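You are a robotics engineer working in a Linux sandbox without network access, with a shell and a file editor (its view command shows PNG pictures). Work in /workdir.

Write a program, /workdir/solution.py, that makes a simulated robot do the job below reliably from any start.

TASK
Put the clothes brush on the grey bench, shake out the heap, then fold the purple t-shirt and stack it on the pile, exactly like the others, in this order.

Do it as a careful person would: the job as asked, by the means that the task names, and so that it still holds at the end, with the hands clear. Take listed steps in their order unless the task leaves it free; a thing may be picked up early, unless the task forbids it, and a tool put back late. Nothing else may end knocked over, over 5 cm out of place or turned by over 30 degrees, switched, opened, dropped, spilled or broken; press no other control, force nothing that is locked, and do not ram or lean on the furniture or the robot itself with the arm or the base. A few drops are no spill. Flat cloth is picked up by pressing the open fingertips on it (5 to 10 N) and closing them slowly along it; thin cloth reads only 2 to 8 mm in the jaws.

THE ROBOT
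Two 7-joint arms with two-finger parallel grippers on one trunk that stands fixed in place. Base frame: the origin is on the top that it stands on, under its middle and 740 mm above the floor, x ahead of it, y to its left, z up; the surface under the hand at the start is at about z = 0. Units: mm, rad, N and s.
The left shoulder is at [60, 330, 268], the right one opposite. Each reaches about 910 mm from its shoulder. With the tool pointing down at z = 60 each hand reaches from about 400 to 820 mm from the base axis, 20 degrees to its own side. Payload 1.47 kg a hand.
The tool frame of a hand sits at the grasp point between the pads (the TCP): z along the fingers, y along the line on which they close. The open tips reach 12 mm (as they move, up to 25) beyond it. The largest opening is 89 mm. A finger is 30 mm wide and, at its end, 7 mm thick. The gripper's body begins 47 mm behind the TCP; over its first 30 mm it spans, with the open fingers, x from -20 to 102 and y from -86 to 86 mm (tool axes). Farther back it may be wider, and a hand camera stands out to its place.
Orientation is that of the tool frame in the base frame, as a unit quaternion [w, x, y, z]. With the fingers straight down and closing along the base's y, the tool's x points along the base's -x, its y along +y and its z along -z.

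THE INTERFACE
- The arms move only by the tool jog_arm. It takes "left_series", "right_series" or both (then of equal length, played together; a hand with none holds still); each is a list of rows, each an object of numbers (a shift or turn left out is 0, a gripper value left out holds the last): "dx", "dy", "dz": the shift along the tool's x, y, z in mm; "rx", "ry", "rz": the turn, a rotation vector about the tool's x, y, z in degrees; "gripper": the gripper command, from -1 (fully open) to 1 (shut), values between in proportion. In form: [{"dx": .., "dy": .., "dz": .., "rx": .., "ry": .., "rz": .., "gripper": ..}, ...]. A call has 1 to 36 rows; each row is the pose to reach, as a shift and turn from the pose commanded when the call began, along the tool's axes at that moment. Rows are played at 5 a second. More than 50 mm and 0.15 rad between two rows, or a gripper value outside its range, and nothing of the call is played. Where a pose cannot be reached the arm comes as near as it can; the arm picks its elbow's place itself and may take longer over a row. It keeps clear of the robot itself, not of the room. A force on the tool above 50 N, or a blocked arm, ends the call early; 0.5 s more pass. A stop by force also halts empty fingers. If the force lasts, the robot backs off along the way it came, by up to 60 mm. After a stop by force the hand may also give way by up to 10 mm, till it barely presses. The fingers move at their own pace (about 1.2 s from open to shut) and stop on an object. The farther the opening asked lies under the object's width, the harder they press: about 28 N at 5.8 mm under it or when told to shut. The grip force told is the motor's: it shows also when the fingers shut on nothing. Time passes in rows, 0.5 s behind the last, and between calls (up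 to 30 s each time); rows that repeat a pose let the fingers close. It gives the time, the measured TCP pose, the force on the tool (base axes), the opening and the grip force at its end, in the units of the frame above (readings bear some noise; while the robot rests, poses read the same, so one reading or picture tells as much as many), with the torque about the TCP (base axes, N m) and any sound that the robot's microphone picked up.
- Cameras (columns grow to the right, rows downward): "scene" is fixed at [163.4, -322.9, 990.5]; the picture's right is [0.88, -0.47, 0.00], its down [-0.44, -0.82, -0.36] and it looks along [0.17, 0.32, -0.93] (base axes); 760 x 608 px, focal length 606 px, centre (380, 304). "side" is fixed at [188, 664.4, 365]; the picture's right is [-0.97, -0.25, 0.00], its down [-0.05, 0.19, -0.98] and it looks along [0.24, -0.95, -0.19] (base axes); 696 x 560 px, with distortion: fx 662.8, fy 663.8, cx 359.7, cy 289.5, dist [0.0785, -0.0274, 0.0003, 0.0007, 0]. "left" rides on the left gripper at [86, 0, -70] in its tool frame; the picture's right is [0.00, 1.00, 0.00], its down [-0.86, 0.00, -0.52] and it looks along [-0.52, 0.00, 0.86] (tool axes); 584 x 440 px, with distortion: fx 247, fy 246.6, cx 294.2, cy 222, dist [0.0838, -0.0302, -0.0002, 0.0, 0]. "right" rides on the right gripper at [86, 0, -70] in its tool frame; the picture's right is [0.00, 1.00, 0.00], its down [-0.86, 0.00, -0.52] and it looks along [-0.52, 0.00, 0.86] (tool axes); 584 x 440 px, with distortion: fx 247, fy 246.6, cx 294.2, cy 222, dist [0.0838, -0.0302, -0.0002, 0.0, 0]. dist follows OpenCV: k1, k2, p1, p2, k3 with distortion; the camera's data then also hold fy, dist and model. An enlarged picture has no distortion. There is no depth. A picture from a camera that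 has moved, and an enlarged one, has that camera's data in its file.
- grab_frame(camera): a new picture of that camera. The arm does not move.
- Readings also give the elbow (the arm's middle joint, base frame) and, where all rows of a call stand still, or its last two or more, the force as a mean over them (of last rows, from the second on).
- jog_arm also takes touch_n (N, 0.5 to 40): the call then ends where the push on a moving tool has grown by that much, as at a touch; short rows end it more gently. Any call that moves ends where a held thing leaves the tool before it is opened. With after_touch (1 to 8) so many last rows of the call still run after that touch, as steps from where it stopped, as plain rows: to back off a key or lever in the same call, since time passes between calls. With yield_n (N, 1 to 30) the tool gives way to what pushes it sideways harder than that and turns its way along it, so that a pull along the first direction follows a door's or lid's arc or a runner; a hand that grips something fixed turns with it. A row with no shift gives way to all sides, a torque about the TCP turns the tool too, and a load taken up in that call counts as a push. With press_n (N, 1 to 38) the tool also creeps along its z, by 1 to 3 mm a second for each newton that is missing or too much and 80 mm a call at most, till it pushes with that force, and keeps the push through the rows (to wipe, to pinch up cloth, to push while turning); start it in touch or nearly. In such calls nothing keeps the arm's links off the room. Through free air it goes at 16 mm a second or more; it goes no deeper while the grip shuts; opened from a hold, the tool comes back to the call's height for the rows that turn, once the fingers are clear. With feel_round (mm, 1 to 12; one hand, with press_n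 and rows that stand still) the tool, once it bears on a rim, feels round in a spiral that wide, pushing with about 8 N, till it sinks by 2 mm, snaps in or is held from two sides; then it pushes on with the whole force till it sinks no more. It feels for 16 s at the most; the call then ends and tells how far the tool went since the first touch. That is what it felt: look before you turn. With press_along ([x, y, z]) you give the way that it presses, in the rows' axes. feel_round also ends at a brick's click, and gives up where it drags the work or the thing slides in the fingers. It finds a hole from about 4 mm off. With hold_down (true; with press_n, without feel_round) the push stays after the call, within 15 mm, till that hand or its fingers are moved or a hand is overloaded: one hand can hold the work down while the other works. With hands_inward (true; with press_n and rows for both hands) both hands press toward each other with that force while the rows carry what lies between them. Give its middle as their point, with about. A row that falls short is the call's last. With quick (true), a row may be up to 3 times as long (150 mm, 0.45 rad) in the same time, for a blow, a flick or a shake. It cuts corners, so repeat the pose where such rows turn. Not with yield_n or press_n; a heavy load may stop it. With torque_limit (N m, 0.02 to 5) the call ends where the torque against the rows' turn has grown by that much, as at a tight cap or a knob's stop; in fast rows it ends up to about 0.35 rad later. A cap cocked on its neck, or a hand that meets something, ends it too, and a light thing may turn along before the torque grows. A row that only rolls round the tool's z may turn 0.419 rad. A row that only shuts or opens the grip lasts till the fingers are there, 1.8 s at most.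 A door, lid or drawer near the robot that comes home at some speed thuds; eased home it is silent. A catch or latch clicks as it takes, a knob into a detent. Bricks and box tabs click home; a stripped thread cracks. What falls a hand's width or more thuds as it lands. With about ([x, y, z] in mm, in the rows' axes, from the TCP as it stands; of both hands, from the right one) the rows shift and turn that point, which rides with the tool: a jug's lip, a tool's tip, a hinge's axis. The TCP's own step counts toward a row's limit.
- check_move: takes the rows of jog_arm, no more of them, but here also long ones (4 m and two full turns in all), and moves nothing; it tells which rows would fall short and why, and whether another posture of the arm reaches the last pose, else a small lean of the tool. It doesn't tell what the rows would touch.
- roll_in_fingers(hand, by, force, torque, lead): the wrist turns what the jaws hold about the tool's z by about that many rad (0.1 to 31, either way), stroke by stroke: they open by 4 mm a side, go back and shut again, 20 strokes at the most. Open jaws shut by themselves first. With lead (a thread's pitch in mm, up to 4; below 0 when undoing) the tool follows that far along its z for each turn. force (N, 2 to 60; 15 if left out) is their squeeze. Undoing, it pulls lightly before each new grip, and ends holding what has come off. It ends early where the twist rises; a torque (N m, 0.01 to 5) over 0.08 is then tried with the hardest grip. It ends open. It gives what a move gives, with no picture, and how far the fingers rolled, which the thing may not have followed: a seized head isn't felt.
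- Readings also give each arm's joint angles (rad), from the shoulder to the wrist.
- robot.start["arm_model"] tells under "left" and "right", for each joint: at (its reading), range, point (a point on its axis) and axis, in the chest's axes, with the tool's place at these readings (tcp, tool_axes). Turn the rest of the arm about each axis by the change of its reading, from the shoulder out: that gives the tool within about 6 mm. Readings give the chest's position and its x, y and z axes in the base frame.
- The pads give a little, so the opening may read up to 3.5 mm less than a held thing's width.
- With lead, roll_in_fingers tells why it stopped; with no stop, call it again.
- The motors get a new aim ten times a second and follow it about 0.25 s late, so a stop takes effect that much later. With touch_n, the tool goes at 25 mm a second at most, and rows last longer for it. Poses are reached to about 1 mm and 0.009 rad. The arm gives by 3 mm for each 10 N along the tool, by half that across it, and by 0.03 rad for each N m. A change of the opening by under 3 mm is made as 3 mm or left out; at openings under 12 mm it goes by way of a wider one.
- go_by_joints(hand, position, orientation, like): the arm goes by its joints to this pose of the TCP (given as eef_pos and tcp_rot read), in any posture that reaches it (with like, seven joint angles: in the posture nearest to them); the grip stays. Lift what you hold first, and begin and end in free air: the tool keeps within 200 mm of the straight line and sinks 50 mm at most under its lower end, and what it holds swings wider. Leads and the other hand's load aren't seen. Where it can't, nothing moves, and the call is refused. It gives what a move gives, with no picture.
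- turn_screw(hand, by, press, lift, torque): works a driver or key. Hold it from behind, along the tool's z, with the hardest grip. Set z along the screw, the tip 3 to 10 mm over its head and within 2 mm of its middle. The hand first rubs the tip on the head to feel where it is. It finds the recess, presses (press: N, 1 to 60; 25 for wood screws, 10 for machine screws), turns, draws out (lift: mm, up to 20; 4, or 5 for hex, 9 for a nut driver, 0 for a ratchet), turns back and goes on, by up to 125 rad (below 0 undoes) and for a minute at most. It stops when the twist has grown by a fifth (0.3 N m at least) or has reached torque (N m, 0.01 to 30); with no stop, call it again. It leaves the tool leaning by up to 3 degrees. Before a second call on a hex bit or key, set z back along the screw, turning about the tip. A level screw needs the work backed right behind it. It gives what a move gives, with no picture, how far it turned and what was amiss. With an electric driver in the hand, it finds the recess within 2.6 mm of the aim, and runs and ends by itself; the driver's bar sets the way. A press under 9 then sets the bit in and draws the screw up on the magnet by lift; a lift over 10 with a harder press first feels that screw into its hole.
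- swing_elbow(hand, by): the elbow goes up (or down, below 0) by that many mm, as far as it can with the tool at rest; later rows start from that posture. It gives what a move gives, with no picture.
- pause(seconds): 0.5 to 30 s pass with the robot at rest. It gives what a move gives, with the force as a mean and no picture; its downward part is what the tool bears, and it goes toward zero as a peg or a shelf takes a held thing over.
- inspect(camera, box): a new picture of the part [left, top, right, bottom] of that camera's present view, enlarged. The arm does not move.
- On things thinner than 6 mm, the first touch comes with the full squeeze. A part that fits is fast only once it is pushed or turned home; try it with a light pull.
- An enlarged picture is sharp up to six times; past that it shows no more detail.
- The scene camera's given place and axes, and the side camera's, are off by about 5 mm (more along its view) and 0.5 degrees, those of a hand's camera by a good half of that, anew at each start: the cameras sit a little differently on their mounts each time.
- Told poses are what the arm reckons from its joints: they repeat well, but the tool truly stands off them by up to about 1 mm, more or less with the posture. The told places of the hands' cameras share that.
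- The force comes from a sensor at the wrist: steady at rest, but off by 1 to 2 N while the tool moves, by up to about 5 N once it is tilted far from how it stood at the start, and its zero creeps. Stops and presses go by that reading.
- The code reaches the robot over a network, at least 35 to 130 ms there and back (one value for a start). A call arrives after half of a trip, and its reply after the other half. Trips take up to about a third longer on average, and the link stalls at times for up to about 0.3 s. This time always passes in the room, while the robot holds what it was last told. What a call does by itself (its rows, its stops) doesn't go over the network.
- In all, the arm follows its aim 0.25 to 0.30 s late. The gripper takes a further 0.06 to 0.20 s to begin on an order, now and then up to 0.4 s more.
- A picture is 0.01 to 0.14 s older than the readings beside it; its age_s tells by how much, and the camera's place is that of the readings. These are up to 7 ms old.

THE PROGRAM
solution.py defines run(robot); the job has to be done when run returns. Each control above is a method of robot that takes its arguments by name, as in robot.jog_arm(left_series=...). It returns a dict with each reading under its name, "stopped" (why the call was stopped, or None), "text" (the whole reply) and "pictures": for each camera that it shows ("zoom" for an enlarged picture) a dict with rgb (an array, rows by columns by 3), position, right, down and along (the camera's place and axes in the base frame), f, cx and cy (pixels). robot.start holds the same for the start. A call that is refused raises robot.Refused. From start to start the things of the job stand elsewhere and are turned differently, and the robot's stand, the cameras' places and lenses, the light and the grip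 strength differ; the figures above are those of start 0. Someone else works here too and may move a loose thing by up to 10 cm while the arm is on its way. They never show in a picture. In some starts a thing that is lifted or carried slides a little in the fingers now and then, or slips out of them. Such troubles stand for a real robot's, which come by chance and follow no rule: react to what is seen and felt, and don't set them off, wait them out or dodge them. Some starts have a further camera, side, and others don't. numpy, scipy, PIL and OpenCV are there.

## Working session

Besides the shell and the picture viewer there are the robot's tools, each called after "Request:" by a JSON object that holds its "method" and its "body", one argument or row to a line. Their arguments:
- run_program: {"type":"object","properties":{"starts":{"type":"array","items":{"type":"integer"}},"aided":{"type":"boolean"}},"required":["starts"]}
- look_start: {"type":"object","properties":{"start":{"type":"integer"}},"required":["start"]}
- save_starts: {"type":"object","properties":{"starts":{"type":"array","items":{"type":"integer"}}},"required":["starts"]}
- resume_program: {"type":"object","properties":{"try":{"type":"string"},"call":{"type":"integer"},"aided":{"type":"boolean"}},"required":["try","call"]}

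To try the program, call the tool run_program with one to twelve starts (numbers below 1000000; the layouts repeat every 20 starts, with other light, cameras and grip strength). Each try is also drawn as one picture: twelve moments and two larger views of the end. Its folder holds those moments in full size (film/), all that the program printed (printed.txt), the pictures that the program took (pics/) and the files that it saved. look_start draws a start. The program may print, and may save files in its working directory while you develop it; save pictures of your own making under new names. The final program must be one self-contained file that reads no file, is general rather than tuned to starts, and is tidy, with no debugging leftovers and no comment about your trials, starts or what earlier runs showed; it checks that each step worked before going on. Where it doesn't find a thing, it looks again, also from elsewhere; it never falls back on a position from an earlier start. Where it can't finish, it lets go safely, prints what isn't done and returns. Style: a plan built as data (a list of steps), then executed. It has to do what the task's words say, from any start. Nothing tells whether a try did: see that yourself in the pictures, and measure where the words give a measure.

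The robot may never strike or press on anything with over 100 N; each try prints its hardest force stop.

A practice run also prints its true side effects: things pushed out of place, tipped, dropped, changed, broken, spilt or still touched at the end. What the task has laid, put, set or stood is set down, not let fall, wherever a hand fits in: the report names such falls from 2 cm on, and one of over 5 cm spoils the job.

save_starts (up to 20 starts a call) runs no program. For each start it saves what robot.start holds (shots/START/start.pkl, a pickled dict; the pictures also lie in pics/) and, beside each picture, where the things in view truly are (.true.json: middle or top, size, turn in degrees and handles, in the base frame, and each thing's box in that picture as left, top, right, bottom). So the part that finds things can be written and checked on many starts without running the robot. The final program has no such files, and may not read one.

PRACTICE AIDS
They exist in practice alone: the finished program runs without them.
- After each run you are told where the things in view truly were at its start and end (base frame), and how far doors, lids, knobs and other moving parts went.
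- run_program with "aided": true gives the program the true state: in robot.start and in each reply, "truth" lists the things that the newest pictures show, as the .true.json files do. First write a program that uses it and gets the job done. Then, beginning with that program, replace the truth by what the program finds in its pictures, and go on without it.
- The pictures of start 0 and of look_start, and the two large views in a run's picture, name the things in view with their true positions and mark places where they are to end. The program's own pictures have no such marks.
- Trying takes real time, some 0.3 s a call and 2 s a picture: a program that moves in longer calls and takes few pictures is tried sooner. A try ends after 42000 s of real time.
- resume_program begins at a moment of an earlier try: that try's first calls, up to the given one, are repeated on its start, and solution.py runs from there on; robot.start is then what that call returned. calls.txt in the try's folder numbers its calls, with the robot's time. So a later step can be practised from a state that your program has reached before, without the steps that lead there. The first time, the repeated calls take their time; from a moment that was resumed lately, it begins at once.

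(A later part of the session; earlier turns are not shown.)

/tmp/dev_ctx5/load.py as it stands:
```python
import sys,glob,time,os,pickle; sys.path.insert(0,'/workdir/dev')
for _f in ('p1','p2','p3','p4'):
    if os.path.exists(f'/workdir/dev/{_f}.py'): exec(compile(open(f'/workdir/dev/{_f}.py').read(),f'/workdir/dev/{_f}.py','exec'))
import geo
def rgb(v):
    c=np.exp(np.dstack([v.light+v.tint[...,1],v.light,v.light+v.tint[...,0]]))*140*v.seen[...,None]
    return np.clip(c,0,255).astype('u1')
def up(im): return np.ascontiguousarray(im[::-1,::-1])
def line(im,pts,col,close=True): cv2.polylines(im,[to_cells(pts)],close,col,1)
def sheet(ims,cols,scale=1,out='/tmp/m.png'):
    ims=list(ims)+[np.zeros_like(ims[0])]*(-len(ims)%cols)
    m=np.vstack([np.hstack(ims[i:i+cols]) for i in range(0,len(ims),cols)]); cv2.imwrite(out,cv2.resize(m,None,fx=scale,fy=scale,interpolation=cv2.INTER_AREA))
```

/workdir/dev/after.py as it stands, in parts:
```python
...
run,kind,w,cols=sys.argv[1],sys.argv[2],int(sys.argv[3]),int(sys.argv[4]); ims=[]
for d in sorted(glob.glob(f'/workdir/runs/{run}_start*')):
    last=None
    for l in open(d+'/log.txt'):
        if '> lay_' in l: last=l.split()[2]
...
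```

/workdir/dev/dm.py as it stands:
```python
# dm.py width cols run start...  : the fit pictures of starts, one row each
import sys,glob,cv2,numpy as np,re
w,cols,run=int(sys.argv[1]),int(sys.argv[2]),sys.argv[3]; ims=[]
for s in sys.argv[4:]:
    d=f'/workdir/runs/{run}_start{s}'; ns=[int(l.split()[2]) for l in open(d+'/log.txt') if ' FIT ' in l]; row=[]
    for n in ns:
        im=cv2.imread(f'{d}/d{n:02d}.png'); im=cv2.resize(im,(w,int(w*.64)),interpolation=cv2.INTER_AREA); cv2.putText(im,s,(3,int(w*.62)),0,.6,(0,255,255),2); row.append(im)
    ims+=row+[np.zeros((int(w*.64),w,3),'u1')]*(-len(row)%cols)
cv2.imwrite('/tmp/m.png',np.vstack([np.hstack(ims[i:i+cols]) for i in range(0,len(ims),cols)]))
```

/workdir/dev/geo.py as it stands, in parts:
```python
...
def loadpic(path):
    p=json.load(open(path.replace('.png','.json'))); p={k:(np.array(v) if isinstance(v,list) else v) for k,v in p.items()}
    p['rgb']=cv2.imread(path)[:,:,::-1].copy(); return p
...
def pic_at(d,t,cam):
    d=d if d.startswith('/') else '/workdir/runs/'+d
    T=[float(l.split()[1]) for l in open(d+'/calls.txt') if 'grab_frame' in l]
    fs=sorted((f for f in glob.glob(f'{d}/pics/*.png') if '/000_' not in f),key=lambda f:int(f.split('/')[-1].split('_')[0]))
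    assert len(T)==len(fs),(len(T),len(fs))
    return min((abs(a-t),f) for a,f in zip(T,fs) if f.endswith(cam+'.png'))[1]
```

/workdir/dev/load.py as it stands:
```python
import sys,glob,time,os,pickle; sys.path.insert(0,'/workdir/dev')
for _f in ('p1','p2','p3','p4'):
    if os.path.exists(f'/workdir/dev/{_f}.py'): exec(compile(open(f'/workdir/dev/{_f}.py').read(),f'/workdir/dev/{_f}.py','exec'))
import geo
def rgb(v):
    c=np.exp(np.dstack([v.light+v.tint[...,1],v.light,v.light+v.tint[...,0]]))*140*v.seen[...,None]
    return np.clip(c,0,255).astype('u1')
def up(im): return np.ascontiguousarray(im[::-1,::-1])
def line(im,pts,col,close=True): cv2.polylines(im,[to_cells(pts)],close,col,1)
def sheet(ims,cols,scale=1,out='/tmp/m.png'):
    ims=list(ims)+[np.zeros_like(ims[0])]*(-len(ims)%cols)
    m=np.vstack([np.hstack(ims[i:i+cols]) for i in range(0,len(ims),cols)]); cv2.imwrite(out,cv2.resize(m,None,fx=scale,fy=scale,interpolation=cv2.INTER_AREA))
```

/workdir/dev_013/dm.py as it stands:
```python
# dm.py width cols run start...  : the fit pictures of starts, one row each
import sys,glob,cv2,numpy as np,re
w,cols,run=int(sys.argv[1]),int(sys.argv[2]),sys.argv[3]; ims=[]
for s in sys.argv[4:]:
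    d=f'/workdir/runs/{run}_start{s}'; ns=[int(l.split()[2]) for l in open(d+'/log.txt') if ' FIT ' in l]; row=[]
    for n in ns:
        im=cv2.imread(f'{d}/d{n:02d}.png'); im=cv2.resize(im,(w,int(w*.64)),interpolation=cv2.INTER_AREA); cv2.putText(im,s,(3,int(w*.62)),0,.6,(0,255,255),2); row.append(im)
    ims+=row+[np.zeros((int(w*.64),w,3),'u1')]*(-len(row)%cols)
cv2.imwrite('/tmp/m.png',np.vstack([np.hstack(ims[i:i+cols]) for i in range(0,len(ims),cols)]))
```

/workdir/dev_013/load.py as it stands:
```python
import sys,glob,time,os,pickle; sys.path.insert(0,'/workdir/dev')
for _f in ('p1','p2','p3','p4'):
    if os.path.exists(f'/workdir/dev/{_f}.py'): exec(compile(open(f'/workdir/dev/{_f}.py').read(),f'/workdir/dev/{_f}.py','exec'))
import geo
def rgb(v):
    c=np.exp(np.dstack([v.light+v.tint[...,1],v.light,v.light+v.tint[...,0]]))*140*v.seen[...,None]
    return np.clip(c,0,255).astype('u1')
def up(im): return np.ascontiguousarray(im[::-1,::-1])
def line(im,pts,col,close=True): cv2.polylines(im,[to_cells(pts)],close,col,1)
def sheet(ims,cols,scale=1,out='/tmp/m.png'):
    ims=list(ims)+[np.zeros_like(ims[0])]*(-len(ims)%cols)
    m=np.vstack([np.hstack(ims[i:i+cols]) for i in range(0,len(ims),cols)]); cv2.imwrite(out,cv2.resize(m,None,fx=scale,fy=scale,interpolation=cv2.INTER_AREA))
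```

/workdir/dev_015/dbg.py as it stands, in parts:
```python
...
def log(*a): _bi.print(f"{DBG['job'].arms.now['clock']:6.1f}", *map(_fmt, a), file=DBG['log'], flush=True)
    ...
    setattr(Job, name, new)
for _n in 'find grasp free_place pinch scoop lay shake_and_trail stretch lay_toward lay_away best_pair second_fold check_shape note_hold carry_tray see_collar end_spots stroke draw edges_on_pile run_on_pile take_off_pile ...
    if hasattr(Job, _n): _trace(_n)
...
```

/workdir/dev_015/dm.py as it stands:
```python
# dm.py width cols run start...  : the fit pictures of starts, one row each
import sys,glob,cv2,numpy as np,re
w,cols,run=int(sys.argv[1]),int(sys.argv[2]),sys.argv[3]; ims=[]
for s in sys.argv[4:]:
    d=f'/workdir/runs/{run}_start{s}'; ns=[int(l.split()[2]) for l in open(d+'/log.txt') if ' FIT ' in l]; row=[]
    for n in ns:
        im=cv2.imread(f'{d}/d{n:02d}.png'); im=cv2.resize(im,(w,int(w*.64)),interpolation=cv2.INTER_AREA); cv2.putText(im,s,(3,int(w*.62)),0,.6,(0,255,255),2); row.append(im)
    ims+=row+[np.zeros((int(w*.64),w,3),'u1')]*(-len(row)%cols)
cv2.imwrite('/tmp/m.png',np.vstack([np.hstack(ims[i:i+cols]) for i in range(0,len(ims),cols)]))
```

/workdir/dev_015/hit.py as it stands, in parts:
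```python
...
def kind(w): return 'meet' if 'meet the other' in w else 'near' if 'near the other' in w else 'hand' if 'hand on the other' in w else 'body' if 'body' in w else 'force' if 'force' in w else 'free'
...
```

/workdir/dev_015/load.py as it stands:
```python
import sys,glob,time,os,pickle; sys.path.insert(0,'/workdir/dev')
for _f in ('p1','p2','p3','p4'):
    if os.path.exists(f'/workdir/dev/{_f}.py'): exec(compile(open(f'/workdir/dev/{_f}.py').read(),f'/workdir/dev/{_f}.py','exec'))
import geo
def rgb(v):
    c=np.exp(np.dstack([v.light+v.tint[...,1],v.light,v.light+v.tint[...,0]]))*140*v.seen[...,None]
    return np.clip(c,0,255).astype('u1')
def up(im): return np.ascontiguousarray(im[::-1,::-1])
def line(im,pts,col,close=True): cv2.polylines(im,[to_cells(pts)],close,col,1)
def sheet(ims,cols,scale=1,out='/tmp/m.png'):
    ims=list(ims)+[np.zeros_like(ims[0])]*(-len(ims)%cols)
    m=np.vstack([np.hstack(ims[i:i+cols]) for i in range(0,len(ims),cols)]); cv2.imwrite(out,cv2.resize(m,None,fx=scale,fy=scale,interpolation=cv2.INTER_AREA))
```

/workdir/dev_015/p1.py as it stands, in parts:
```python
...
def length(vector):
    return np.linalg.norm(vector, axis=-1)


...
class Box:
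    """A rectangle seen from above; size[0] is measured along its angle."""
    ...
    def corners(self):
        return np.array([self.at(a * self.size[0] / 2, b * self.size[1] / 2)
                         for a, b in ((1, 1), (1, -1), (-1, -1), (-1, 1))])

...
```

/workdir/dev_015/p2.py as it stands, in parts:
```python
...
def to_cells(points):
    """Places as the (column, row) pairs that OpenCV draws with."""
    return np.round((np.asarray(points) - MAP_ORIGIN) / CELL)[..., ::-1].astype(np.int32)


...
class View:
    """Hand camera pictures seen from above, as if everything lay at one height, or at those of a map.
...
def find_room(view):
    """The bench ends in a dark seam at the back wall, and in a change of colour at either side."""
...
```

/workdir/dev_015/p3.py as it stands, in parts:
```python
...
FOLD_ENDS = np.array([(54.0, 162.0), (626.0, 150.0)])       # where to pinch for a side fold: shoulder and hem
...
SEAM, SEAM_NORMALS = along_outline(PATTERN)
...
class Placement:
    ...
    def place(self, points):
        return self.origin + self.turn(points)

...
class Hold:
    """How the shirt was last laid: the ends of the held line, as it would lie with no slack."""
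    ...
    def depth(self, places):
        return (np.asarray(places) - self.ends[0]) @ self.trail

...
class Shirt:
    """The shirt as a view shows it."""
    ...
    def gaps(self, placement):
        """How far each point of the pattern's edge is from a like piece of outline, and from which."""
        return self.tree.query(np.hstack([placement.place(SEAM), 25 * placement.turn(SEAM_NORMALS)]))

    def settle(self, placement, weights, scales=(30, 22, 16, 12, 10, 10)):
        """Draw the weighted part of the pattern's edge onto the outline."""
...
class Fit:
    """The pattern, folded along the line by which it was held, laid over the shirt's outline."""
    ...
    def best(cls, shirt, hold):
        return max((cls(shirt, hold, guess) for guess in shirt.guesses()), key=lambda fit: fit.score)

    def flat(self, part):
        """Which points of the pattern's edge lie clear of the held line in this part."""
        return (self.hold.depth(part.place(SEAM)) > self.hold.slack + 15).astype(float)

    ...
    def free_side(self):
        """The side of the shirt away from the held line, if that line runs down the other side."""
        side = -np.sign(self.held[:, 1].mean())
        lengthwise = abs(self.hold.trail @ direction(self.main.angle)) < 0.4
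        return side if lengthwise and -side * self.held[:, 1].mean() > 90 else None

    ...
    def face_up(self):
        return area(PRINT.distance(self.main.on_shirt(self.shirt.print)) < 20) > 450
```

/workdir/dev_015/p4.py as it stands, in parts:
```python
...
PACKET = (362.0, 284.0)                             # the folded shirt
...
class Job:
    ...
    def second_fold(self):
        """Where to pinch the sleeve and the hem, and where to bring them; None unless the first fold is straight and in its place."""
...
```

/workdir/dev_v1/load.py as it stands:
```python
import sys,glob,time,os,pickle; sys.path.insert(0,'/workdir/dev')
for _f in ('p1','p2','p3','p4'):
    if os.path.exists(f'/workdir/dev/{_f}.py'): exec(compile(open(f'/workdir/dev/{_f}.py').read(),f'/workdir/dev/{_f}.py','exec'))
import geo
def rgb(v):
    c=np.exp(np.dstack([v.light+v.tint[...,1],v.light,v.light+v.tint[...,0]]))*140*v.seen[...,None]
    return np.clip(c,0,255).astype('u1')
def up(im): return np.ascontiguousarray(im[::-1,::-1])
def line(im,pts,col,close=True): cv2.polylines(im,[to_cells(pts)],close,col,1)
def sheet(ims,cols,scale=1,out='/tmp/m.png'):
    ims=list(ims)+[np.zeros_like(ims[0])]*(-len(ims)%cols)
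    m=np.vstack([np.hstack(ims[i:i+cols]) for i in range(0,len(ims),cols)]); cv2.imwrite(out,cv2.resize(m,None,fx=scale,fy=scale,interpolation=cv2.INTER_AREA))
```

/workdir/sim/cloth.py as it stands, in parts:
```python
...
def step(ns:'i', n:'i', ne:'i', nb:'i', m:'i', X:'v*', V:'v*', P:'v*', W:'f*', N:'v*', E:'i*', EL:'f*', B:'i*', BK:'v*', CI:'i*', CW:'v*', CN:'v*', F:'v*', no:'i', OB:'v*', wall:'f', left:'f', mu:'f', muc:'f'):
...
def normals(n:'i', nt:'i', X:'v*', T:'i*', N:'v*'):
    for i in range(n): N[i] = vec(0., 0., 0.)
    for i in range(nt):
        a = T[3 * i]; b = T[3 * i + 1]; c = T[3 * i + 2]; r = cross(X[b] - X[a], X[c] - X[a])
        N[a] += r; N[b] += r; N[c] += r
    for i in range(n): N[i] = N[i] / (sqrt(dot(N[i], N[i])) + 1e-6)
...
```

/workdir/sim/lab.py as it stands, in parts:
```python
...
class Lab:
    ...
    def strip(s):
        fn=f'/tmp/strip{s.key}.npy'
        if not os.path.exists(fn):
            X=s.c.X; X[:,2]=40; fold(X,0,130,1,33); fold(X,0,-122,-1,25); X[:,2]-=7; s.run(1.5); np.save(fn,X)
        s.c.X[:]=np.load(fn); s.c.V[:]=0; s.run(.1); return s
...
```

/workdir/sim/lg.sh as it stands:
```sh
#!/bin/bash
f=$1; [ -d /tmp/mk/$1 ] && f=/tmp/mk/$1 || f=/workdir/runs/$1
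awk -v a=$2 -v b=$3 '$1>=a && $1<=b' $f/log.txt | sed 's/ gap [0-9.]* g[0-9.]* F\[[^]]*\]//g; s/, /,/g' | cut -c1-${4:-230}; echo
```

View /tmp/m.png

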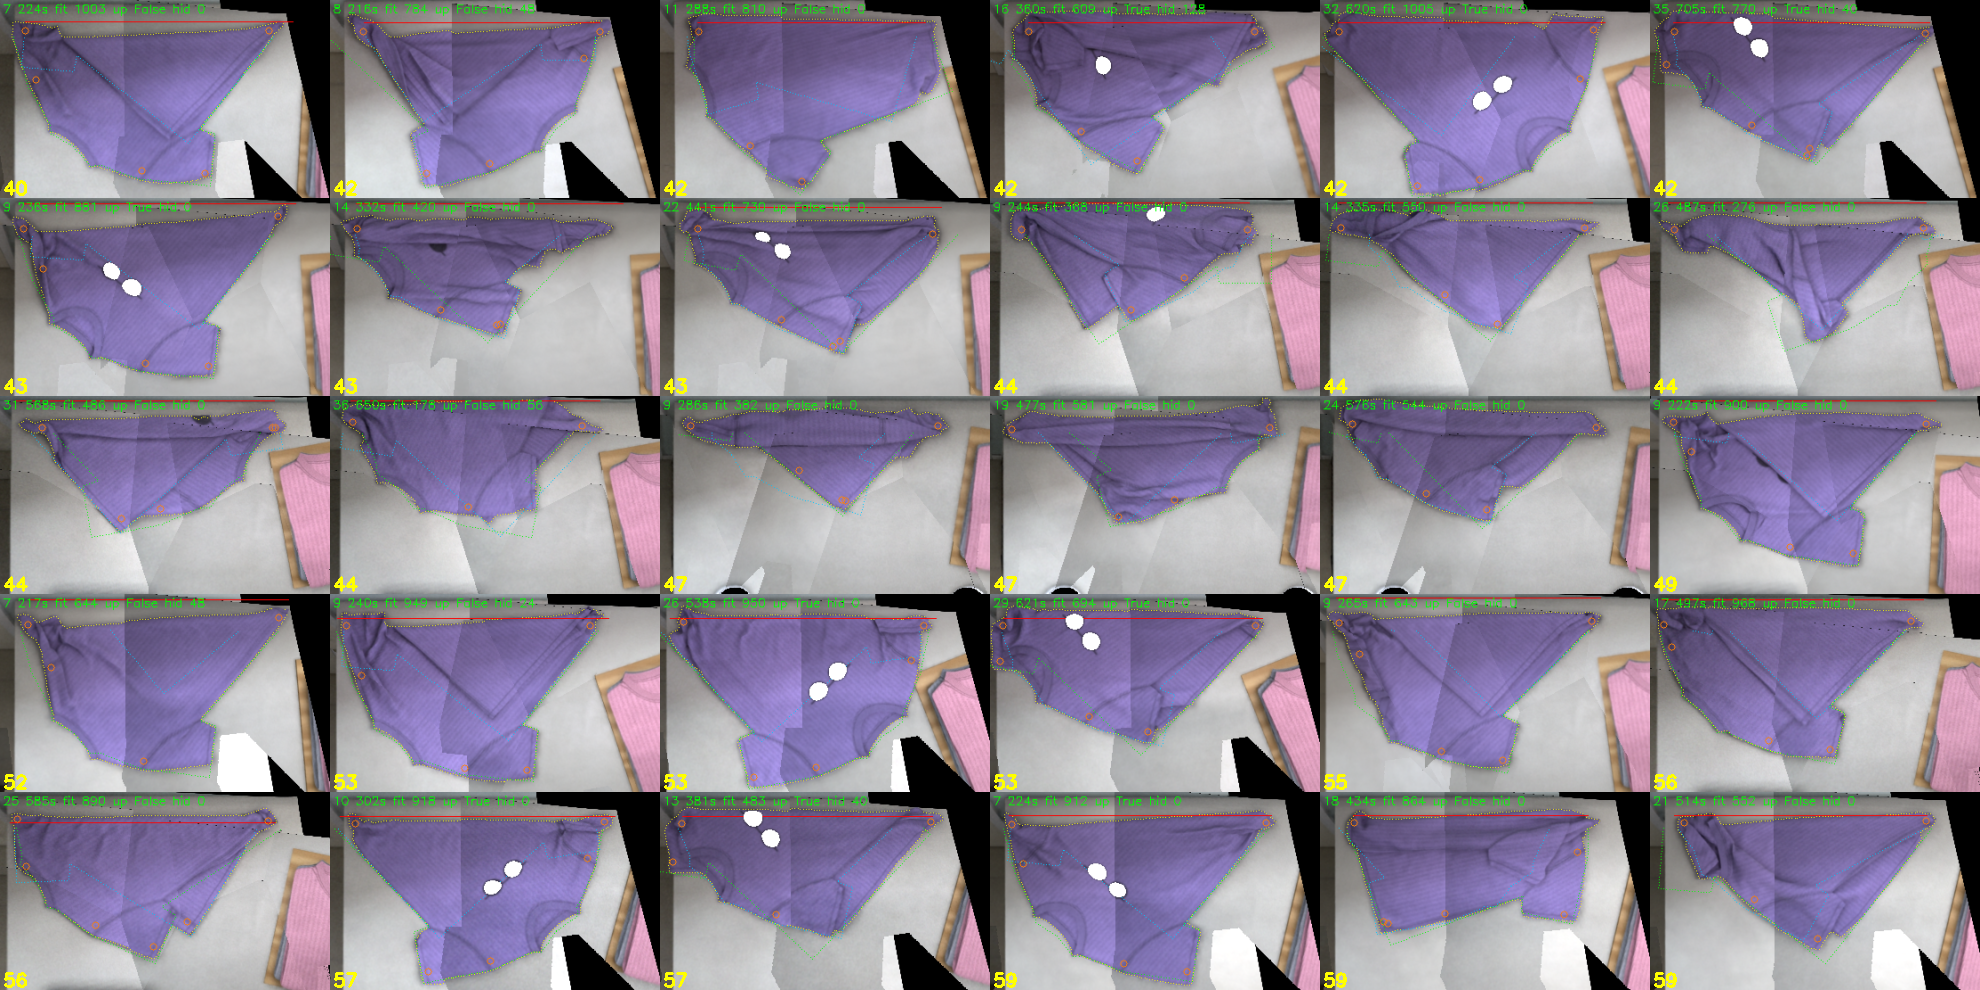

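```bash
cd /workdir && cat > dev/replay.py <<'E'
# cases(run) -> dicts with shirt, hold, room, pile, truth, step, for each FIT of a run (cached Shirt objects)
from load import *
import ast,re,types
def _pics(d):
    T=[float(l.split()[1]) for l in open(d+'/calls.txt') if 'grab_frame' in l]
    fs=sorted((f for f in glob.glob(f'{d}/pics/*.png') if '/000_' not in f),key=lambda f:int(f.split('/')[-1].split('_')[0]))
    return [(t,f) for t,f in zip(T,fs) if 'left' in f or 'right' in f]
def cases(run,starts=None):
    for d in sorted(glob.glob(f'/workdir/runs/{run}_start*')):
        s=int(d.split('start')[-1])
        if starts and s not in starts: continue
        P=_pics(d); room=find_room(View([geo.loadpic(f) for _,f in P[:2]],0.,None)); hold=pile=true=None; last=0; step=lay=''
        links=pickle.load(open(d+'/links.pkl','rb')) if os.path.exists(d+'/links.pkl') else None
        for l in open(d+'/log.txt'):
            if not l.split() or not l.split()[0][0].isdigit(): continue
            t=float(l.split()[0])
            if '=====' in l: step=l.split('=====')[1].split('real')[0].strip()
            if '> lay_' in l: lay=l.split()[2]
            if '< find (' in l and l.strip().endswith('44.0)'):
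                v=ast.literal_eval(l.split('< find ')[1].replace('Box',''))[0]; pile=Box(np.array(v[0]),PACKET,v[2])
            if '> note_hold' in l:
                v=ast.literal_eval(l.split('note_hold ')[1].strip()); tr=np.array([v[2],0.]); sl=v[3] if len(v)>3 else 0.
                hold=Hold(np.array(v[0])-sl*tr+np.outer([1,-1],[0,v[1]/2]),tr,sl); last=t
            if '=====' in l and 'spread' in l: last=max(last,t-.1)
            if 'TRUE {' in l: true=ast.literal_eval(re.sub(r'(\w+):',r'"\1":',l.split('TRUE ')[1]))
            if ' FIT ' in l:
                n=int(l.split()[2]); key=f'/tmp/rp/{run}_{s}_{n}.pkl'; os.makedirs('/tmp/rp',exist_ok=True)
                if not os.path.exists(key):
                    idx=[i for i,(a,f) in enumerate(P) if last<a<t+.6]
                    v=View([{**geo.loadpic(P[i][1]),'links':links[i] if links else ()} for i in idx],5.,room)
                    v.light,v.tint,v.kind=v.light.astype('f2'),v.tint.astype('f2'),v.kind.astype('u1'); pickle.dump(v.__dict__|{'room':None},open(key,'wb'))
                v=View.__new__(View); v.__dict__=pickle.load(open(key,'rb')); v.room=room; v.light,v.tint=v.light.astype('f4'),v.tint.astype('f4'); last=t+.6
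                yield types.SimpleNamespace(s=s,n=n,t=t,view=v,hold=hold,room=room,pile=pile,true=true,step=step,lay=lay)
def job_for(c):
    j=Job.__new__(Job); j.room,j.pile,j.hold,j.corner=c.room,c.pile,c.hold,None
    j.lane=(c.pile.corners()[:,1].max()+10,c.room.left-5); j.hem_y=max(j.lane[0]+22,min(-130,c.room.left-650))
    j.fit=Fit.best(Shirt(c.view),c.hold); return j
def draw(c,j,marks=(),text=''):
    f=j.fit; im=rgb(c.view); im=np.clip(im*1.3,0,255).astype('u1')
    for part,col in ((f.main,(0,255,0)),(f.flap,(255,200,0))):
        for p in to_cells(part.place(SEAM)[f.flat(part)>0]): im[p[1],p[0]]=col
    for p,col in marks: cv2.circle(im,to_cells(p).tolist(),5,col,2)
    a,b=to_cells([130,j.hem_y-130]),to_cells([c.room.back+10,j.hem_y+720]); im=up(im[a[1]:b[1],a[0]:b[0]]); im=np.vstack([im,np.zeros((260-len(im),im.shape[1],3),'u1')])[:,:338].copy()
    cv2.putText(im,f'{c.s}-{c.n} {f.score:.0f} {text}',(2,254),0,.45,(0,255,255)); return im
E
cd dev && time python3 - <<'E'
from replay import *
for c in cases('015'):
    if c.lay!='lay_toward': continue
    j=job_for(c); f=j.fit; side=f.free_side()
    if not side: print(c.s,c.n,'no side'); continue
    pts=FOLD_ENDS*[1,side]; out=[]
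    for p in pts:
        part=f.main if f.hold.depth(f.main.place(p))>0 else f.flap; away=length(SEAM-p)
        local=f.shirt.settle(part,f.flat(part)*np.exp(-(away/170)**2/2)); out.append((np.mean(f.shirt.gaps(local)[0][away<80]<15).round(2),local.place(p).round(),round(local.angle-f.main.angle)))
    e=np.array([o[1] for o in out]); sh=f.shirt
    fold=sh.edge[(sh.normals[:,0]<-.8)&(sh.edge[:,1]<e[0,1])&(sh.edge[:,1]>e[1,1])]; line=np.polyfit(fold[:,1],fold[:,0],1)
    print(c.s,c.n,c.step[:8],f'{f.score:.0f}','U' if f.face_up() else '-',[(float(o[0]),o[2]) for o in out],'len',round(e[0,1]-e[1,1]-length(pts[1]-pts[0])),'n',len(fold),'dev',round(np.abs(np.polyval(line,fold[:,1])-fold[:,0]).max()),'halves',(e[:,0]-FOLD_ENDS[:,1]-np.polyval(line,e[:,1])).round(),'2nd',j.second_fold() is not None)
E
```

```text
40 9 spread t 735 - [(1.0, 8), (0.95, -1)] len 7 n 76 dev 9 halves [178. 166.] 2nd False
40 12 fold the 716 U [(1.0, 2), (1.0, 2)] len 21 n 75 dev 3 halves [115. 141.] 2nd True
40 15 fold the 892 - [(1.0, 2), (1.0, 2)] len 19 n 76 dev 3 halves [116. 135.] 2nd True
42 19 spread t 908 U [(1.0, 4), (1.0, 0)] len 21 n 77 dev 17 halves [173. 192.] 2nd False
42 22 fold the 697 - [(1.0, 0), (1.0, 1)] len 24 n 77 dev 8 halves [154. 153.] 2nd True
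42 38 spread t 784 U [(0.95, 4), (1.0, -3)] len 19 n 74 dev 7 halves [147. 222.] 2nd False
43 18 no side
43 25 spread t 670 U [(1.0, 5), (1.0, 1)] len 3 n 73 dev 3 halves [196. 174.] 2nd False
43 28 fold the 556 - [(1.0, 2), (1.0, 2)] len 28 n 77 dev 3 halves [161. 135.] 2nd False
43 31 fold the 639 U [(1.0, 2), (1.0, 2)] len 31 n 77 dev 3 halves [145. 137.] 2nd False
43 34 spread t 620 U [(1.0, 1), (1.0, 2)] len 27 n 77 dev 3 halves [148. 138.] 2nd True
43 37 fold the 587 - [(1.0, 1), (1.0, 1)] len 33 n 77 dev 3 halves [146. 139.] 2nd False
43 40 spread t 566 - [(1.0, 1), (1.0, 1)] len 33 n 76 dev 3 halves [146. 139.] 2nd False
43 43 spread t 781 U [(1.0, 0), (1.0, 0)] len 20 n 76 dev 12 halves [175. 189.] 2nd False
43 46 fold the 636 - [(1.0, 1), (1.0, 0)] len 29 n 77 dev 4 halves [147. 139.] 2nd True
44 18 no side
47 12 no side
47 28 spread t 902 - [(1.0, 3), (1.0, 0)] len 11 n 76 dev 14 halves [157. 205.] 2nd False
47 31 fold the 724 U [(1.0, 1), (1.0, 0)] len 20 n 76 dev 4 halves [140. 147.] 2nd False
47 34 fold the 811 - [(1.0, -1), (1.0, 0)] len 10 n 74 dev 3 halves [151. 142.] 2nd True
49 13 spread t 327 U [(1.0, 3), (0.95, -1)] len -81 n 61 dev 5 halves [180. 158.] 2nd False
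49 17 spread t 300 - [(1.0, 8), (0.68, 0)] len -30 n 69 dev 13 halves [160. 150.] 2nd True
49 20 fold the 714 U [(1.0, 1), (0.95, -1)] len -22 n 68 dev 8 halves [135.  76.] 2nd False
49 23 fold the 804 - [(1.0, 3), (1.0, 1)] len 8 n 73 dev 4 halves [146. 120.] 2nd True
52 9 spread t 772 - [(1.0, 0), (1.0, -1)] len -15 n 72 dev 7 halves [158. 223.] 2nd False
52 11 fold the 824 - [(1.0, 0), (1.0, -1)] len 21 n 78 dev 10 halves [111. 138.] 2nd False
52 13 fold the 865 - [(1.0, 1), (1.0, 1)] len 20 n 77 dev 9 halves [131. 143.] 2nd True
53 12 spread t 850 - [(0.95, 3), (1.0, -2)] len 4 n 73 dev 29 halves [169. 212.] 2nd False
53 15 fold the 942 - [(1.0, -2), (1.0, 1)] len 6 n 75 dev 5 halves [116. 147.] 2nd True
53 18 fold the 780 - [(1.0, 0), (1.0, 0)] len 21 n 77 dev 7 halves [148. 133.] 2nd True
53 32 spread t 980 U [(1.0, 1), (1.0, 0)] len 8 n 75 dev 4 halves [172. 215.] 2nd False
53 35 fold the 903 - [(1.0, -3), (1.0, -1)] len 13 n 74 dev 3 halves [139. 153.] 2nd True
55 12 spread t 466 - [(0.85, 7), (0.79, 0)] len -11 n 75 dev 20 halves [117. 148.] 2nd True
55 15 no side
55 18 no side
55 22 spread t 913 - [(0.85, -1), (1.0, 0)] len 0 n 74 dev 7 halves [159. 190.] 2nd False
55 25 no side
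55 28 spread t 327 - [(0.85, -6), (1.0, 2)] len -61 n 65 dev 2 halves [ 18. 208.] 2nd False
55 31 no side
55 34 no side
55 37 no side
55 40 spread t 561 - [(0.75, 4), (1.0, 1)] len -52 n 68 dev 14 halves [ 33. 201.] 2nd False
56 21 spread t 300 - [(1.0, -1), (0.37, 10)] len -94 n 61 dev 7 halves [185. 180.] 2nd False
56 29 spread t 1018 - [(1.0, 7), (1.0, -1)] len 5 n 74 dev 8 halves [130. 218.] 2nd False
56 32 fold the 827 - [(1.0, 2), (1.0, 2)] len 17 n 76 dev 4 halves [ 95. 127.] 2nd False
56 35 fold the 915 - [(1.0, -3), (1.0, 2)] len 3 n 74 dev 5 halves [147. 134.] 2nd True
57 16 spread t 855 U [(1.0, 4), (1.0, 0)] len -1 n 73 dev 8 halves [194. 185.] 2nd False
57 19 fold the 952 - [(1.0, 0), (1.0, 0)] len 3 n 75 dev 5 halves [142. 144.] 2nd True
59 9 spread t 838 U [(1.0, 4), (1.0, -1)] len 15 n 74 dev 13 halves [167. 208.] 2nd False
59 11 fold the 829 - [(1.0, 1), (1.0, 0)] len 21 n 76 dev 7 halves [126. 125.] 2nd True
59 23 spread t 761 - [(1.0, 9), (1.0, -1)] len 17 n 76 dev 6 halves [158. 211.] 2nd False
59 25 fold the 695 U [(1.0, 2), (1.0, 2)] len 16 n 76 dev 5 halves [114. 157.] 2nd False
59 27 fold the 844 - [(1.0, 1), (1.0, 1)] len 14 n 76 dev 6 halves [126. 136.] 2nd True
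real	0m36.123s
user	0m34.863s
sys	0m1.621s
```

```bash
cd /workdir && python3 dev/dm.py 380 5 015 49 56 52
```

```text
(no output)
```

View /tmp/m.png

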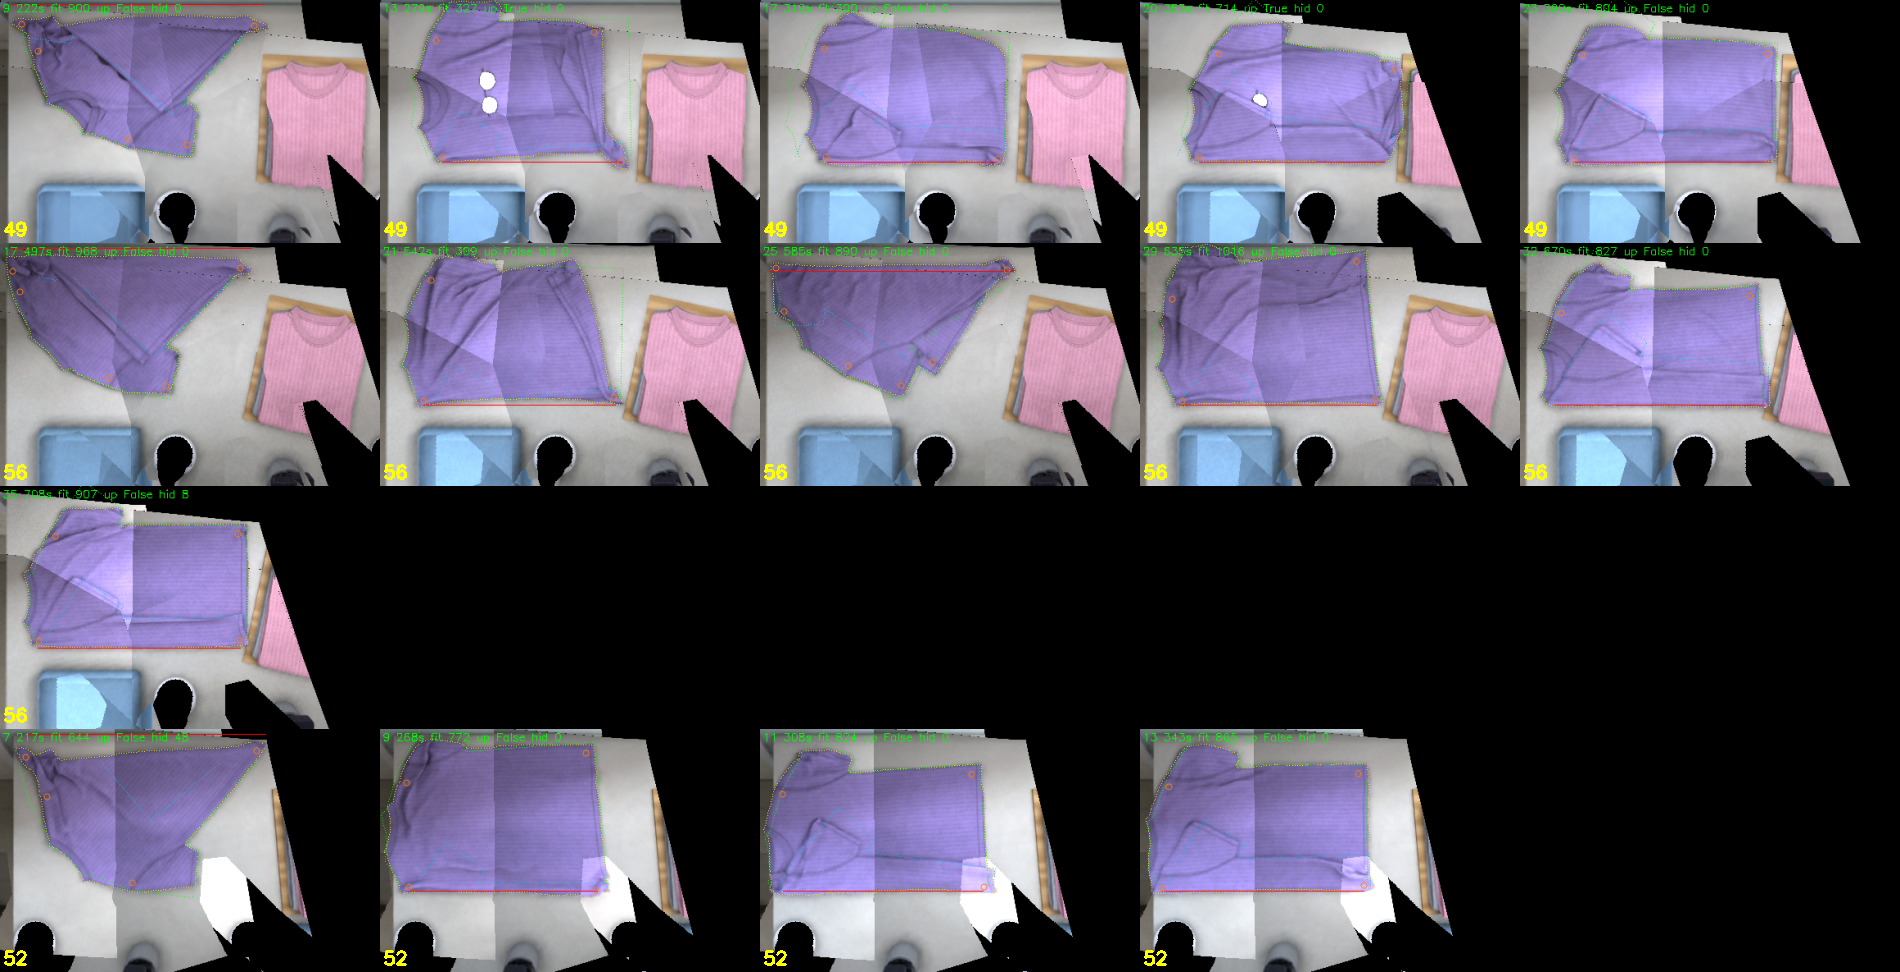

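```bash
cd /workdir && sim/lg.sh 015_start49 560 584 700; sim/lg.sh 015_start56 250 271 700
```

```text
 563.0   jog 11 {quick: True}  | l [276,684,580,68,12] e[53,430,548] q[1.0,-0.3,-1.3,-0.5,0.5] | r [275,148,576,98,23] e[102,-245,550] q[1.0,0.1,0.2,-0.1,-0.5]
 563.0    TEXT ([1.1,0.0,0.3],[-0.0,4.4,-4.1]) {stopped: None,clock: 563.0,left joints allow a turn about the tool's z of: (3.7,-2.8),right joints allow a turn about the tool's z of: (3.5,-2.4),stops so far: 1,the hardest at 125 N} clock: 563.0 / left_eef_pos: [273.7,680.4,601.8] / left_tcp_rot: [-0.043,0.823,0.559,0.092] / left_force: [-0.7,-0.1,-1.0] / left_torque: [-0.01,-0.09,-0.07] / left_finger_gap: 6.7 / left_grip_force: 17.8 / left_joint angles: [0.962,-0.339,-1.349,0.864,-0.529,2.108,0.461] / left_elbow: [52.9,430.0,548.1] / right_eef_pos: [271.3,140.5,596.0] / right_tcp_rot: [-0.055,0.644,0.738,0.194] / right_force: [-0.3,0.2,-1.0] / right_torque: [0.04,-0.06,-0.03] / right_finger_
 564.1   jog 2 {touch_n: 3}  | l [276,694,580,68,13] e[50,432,548] q[0.9,-0.3,-1.3,-0.5,0.4] | r [275,138,576,98,23] e[99,-254,553] q[1.0,0.1,0.2,-0.0,-0.6]
 566.0   jog 2 {touch_n: 3}  | l [276,700,580,68,13] e[50,432,547] q[1.0,-0.3,-1.4,-0.5,0.4] | r [275,134,576,98,23] e[97,-258,555] q[1.0,0.1,0.2,-0.0,-0.6]
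 567.2   jog 2 {touch_n: 3}  | l [276,705,580,68,14] e[49,434,547] q[1.0,-0.4,-1.4,-0.6,0.4] | r [276,127,576,98,22] e[97,-259,555] q[1.0,0.1,0.2,-0.0,-0.6]
 568.2   jog 2 {touch_n: 3}  | l [276,709,580,68,14] e[52,435,546] q[1.0,-0.4,-1.4,-0.6,0.4] | r [274,123,576,98,21] e[98,-257,554] q[1.0,0.1,0.2,-0.0,-0.6]
 569.3   jog 2 {touch_n: 3}  | l [277,715,581,68,15] e[51,436,546] q[1.0,-0.4,-1.4,-0.6,0.4] | r [275,118,575,98,20] e[98,-257,554] q[1.0,0.1,0.2,-0.0,-0.6]
 570.5   jog 2 {touch_n: 3}  | l [275,720,580,68,16] e[44,434,547] q[0.9,-0.4,-1.3,-0.6,0.4] | r [275,113,576,98,20] e[100,-255,553] q[1.0,0.1,0.2,-0.0,-0.6]
 571.6   jog 2 {touch_n: 3}  | l [276,725,580,69,16] e[45,435,546] q[0.9,-0.4,-1.4,-0.6,0.4] | r [275,107,576,98,20] e[96,-262,556] q[1.0,0.1,0.2,-0.0,-0.6]
 572.7   jog 2 {touch_n: 3}  | l [275,730,581,68,17] e[48,438,545] q[1.0,-0.4,-1.4,-0.6,0.4] | r [274,103,576,98,20] e[93,-267,557] q[1.0,0.1,0.2,-0.0,-0.6]
 573.7   jog 2 {touch_n: 3}  | l [277,735,580,68,18] e[43,436,546] q[0.9,-0.4,-1.4,-0.6,0.4] | r [275,98,576,98,19] e[94,-267,557] q[1.0,0.1,0.2,-0.0,-0.6]
 574.8   jog 2 {touch_n: 3}  | l [276,740,580,68,17] e[50,442,544] q[1.0,-0.4,-1.4,-0.6,0.4] | r [275,93,575,98,18] e[94,-267,557] q[0.9,0.1,0.2,-0.0,-0.6]
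 576.0   jog 2 {touch_n: 3}  | l [277,744,580,68,18] e[48,442,544] q[1.0,-0.4,-1.4,-0.6,0.4] | r [275,87,577,98,17] e[97,-264,556] q[0.9,0.1,0.2,-0.0,-0.6]
 577.0   jog 2 {touch_n: 3}  | l [277,750,579,68,18] e[50,444,543] q[1.0,-0.4,-1.4,-0.6,0.4] | r [275,83,576,98,17] e[97,-264,556] q[0.9,0.1,0.2,-0.0,-0.6]
 578.0   jog 2 {touch_n: 3}  | l [276,755,581,68,19] e[52,447,542] q[1.0,-0.4,-1.5,-0.6,0.4] | r [275,77,576,98,16] e[97,-264,556] q[0.9,0.1,0.2,-0.0,-0.6]
 579.2   jog 2 {touch_n: 3}  | l [276,760,580,68,19] e[49,447,542] q[1.0,-0.4,-1.5,-0.6,0.4] | r [274,73,575,98,15] e[97,-265,556] q[0.9,0.1,0.2,-0.0,-0.6]
 580.2   jog 2 {touch_n: 3}  | l [277,765,580,69,19] e[56,452,540] q[1.1,-0.4,-1.5,-0.6,0.4] | r [275,67,575,98,16] e[91,-276,559] q[0.9,0.0,0.2,-0.0,-0.6]
 581.3   jog 2 {touch_n: 3}  | l [277,769,581,68,20] e[51,450,540] q[1.0,-0.4,-1.5,-0.6,0.4] | r [275,63,576,98,15] e[91,-276,559] q[0.9,0.0,0.2,-0.0,-0.6]
 582.3   jog 2 {touch_n: 3}  | l [276,775,580,68,22] e[45,447,541] q[1.0,-0.4,-1.4,-0.6,0.4] | r [274,58,576,98,14] e[93,-273,558] q[0.9,0.0,0.2,-0.0,-0.6]
 582.3 !!!!! shake out the heap Trouble('a hand does not get to its place')
 583.4   jog 2 {}  | l [277,776,490,68,18] e[-15,440,534] q[0.6,-0.5,-1.2,-0.6,0.5] | r [274,57,487,98,12] e[57,-322,566] q[0.9,-0.2,0.1,0.0,-0.7]

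 251.2   jog 2 {touch_n: 3}  | l [276,726,580,68,16] e[51,433,547] q[1.0,-0.3,-1.4,-0.5,0.4] | r [274,171,575,85,26] e[107,-241,548] q[0.9,0.2,0.3,-0.1,-0.3]
 252.3   jog 2 {touch_n: 3}  | l [276,730,580,68,16] e[50,434,547] q[1.0,-0.3,-1.4,-0.5,0.4] | r [274,165,578,85,25] e[106,-242,549] q[0.9,0.2,0.3,-0.1,-0.3]
 253.6   jog 2 {touch_n: 3}  | l [276,734,581,67,16] e[58,440,545] q[1.1,-0.3,-1.5,-0.6,0.4] | r [275,159,578,85,26] e[100,-255,553] q[0.9,0.1,0.3,-0.0,-0.3]
 254.8   jog 2 {touch_n: 3}  | l [276,740,581,68,17] e[52,438,545] q[1.0,-0.3,-1.5,-0.6,0.4] | r [274,155,577,85,25] e[101,-251,552] q[0.9,0.1,0.3,-0.1,-0.3]
 256.0   jog 2 {touch_n: 3}  | l [276,745,580,68,18] e[47,437,546] q[0.9,-0.3,-1.4,-0.5,0.4] | r [273,150,579,85,24] e[103,-249,551] q[0.9,0.1,0.3,-0.1,-0.3]
 257.2   jog 2 {touch_n: 3}  | l [276,751,581,68,18] e[52,440,544] q[1.0,-0.4,-1.5,-0.6,0.4] | r [275,146,578,85,24] e[102,-253,552] q[0.9,0.1,0.3,-0.1,-0.3]
 258.4   jog 2 {touch_n: 3}  | l [276,754,581,68,18] e[61,447,542] q[1.1,-0.4,-1.6,-0.6,0.3] | r [273,140,579,85,24] e[95,-263,556] q[0.9,0.1,0.3,-0.0,-0.3]
 259.5   jog 2 {touch_n: 3}  | l [276,760,580,68,19] e[50,442,544] q[1.0,-0.4,-1.5,-0.6,0.3] | r [275,135,578,85,23] e[98,-259,555] q[0.9,0.1,0.3,-0.0,-0.3]
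 260.6   jog 2 {touch_n: 3}  | l [276,765,580,68,21] e[46,440,544] q[1.0,-0.4,-1.5,-0.6,0.3] | r [274,130,577,85,22] e[101,-255,553] q[0.9,0.1,0.3,-0.1,-0.3]
 261.8   jog 2 {touch_n: 3}  | l [276,769,581,68,20] e[54,447,542] q[1.1,-0.4,-1.5,-0.6,0.3] | r [274,125,578,85,21] e[103,-253,552] q[0.9,0.1,0.3,-0.1,-0.3]
 262.9   jog 2 {touch_n: 3}  | l [276,775,581,68,20] e[59,453,539] q[1.1,-0.4,-1.6,-0.6,0.3] | r [275,120,578,85,21] e[98,-261,555] q[0.9,0.1,0.3,-0.0,-0.3]
 264.2   jog 2 {touch_n: 3}  | l [275,779,580,68,22] e[48,444,543] q[1.0,-0.4,-1.5,-0.6,0.3] | r [274,116,579,85,21] e[96,-264,556] q[0.9,0.1,0.3,-0.0,-0.3]
 265.4   jog 2 {touch_n: 3}  | l [277,784,581,67,23] e[47,446,542] q[1.0,-0.4,-1.5,-0.6,0.3] | r [274,111,576,85,20] e[97,-263,556] q[0.9,0.1,0.3,-0.0,-0.3]
 266.6   jog 2 {touch_n: 3}  | l [276,790,581,68,24] e[42,443,543] q[0.9,-0.4,-1.5,-0.6,0.3] | r [273,105,579,85,19] e[99,-260,555] q[0.9,0.1,0.3,-0.0,-0.4]
 267.7   jog 2 {touch_n: 3}  | l [275,795,580,68,23] e[49,450,540] q[1.0,-0.4,-1.5,-0.6,0.3] | r [274,100,578,85,19] e[101,-259,554] q[0.9,0.1,0.3,-0.0,-0.4]
 269.0   jog 2 {touch_n: 3}  | l [277,799,580,68,24] e[51,452,539] q[1.1,-0.4,-1.6,-0.6,0.3] | r [273,97,578,85,18] e[99,-261,555] q[0.9,0.1,0.3,-0.0,-0.4]
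 270.1   jog 2 {touch_n: 3}  | l [276,803,580,68,24] e[46,451,540] q[1.0,-0.4,-1.5,-0.6,0.3] | r [274,91,578,85,19] e[94,-270,558] q[0.8,0.1,0.3,-0.0,-0.4]
 270.1 !!!!! shake out the heap Trouble('a hand does not get to its place')
```

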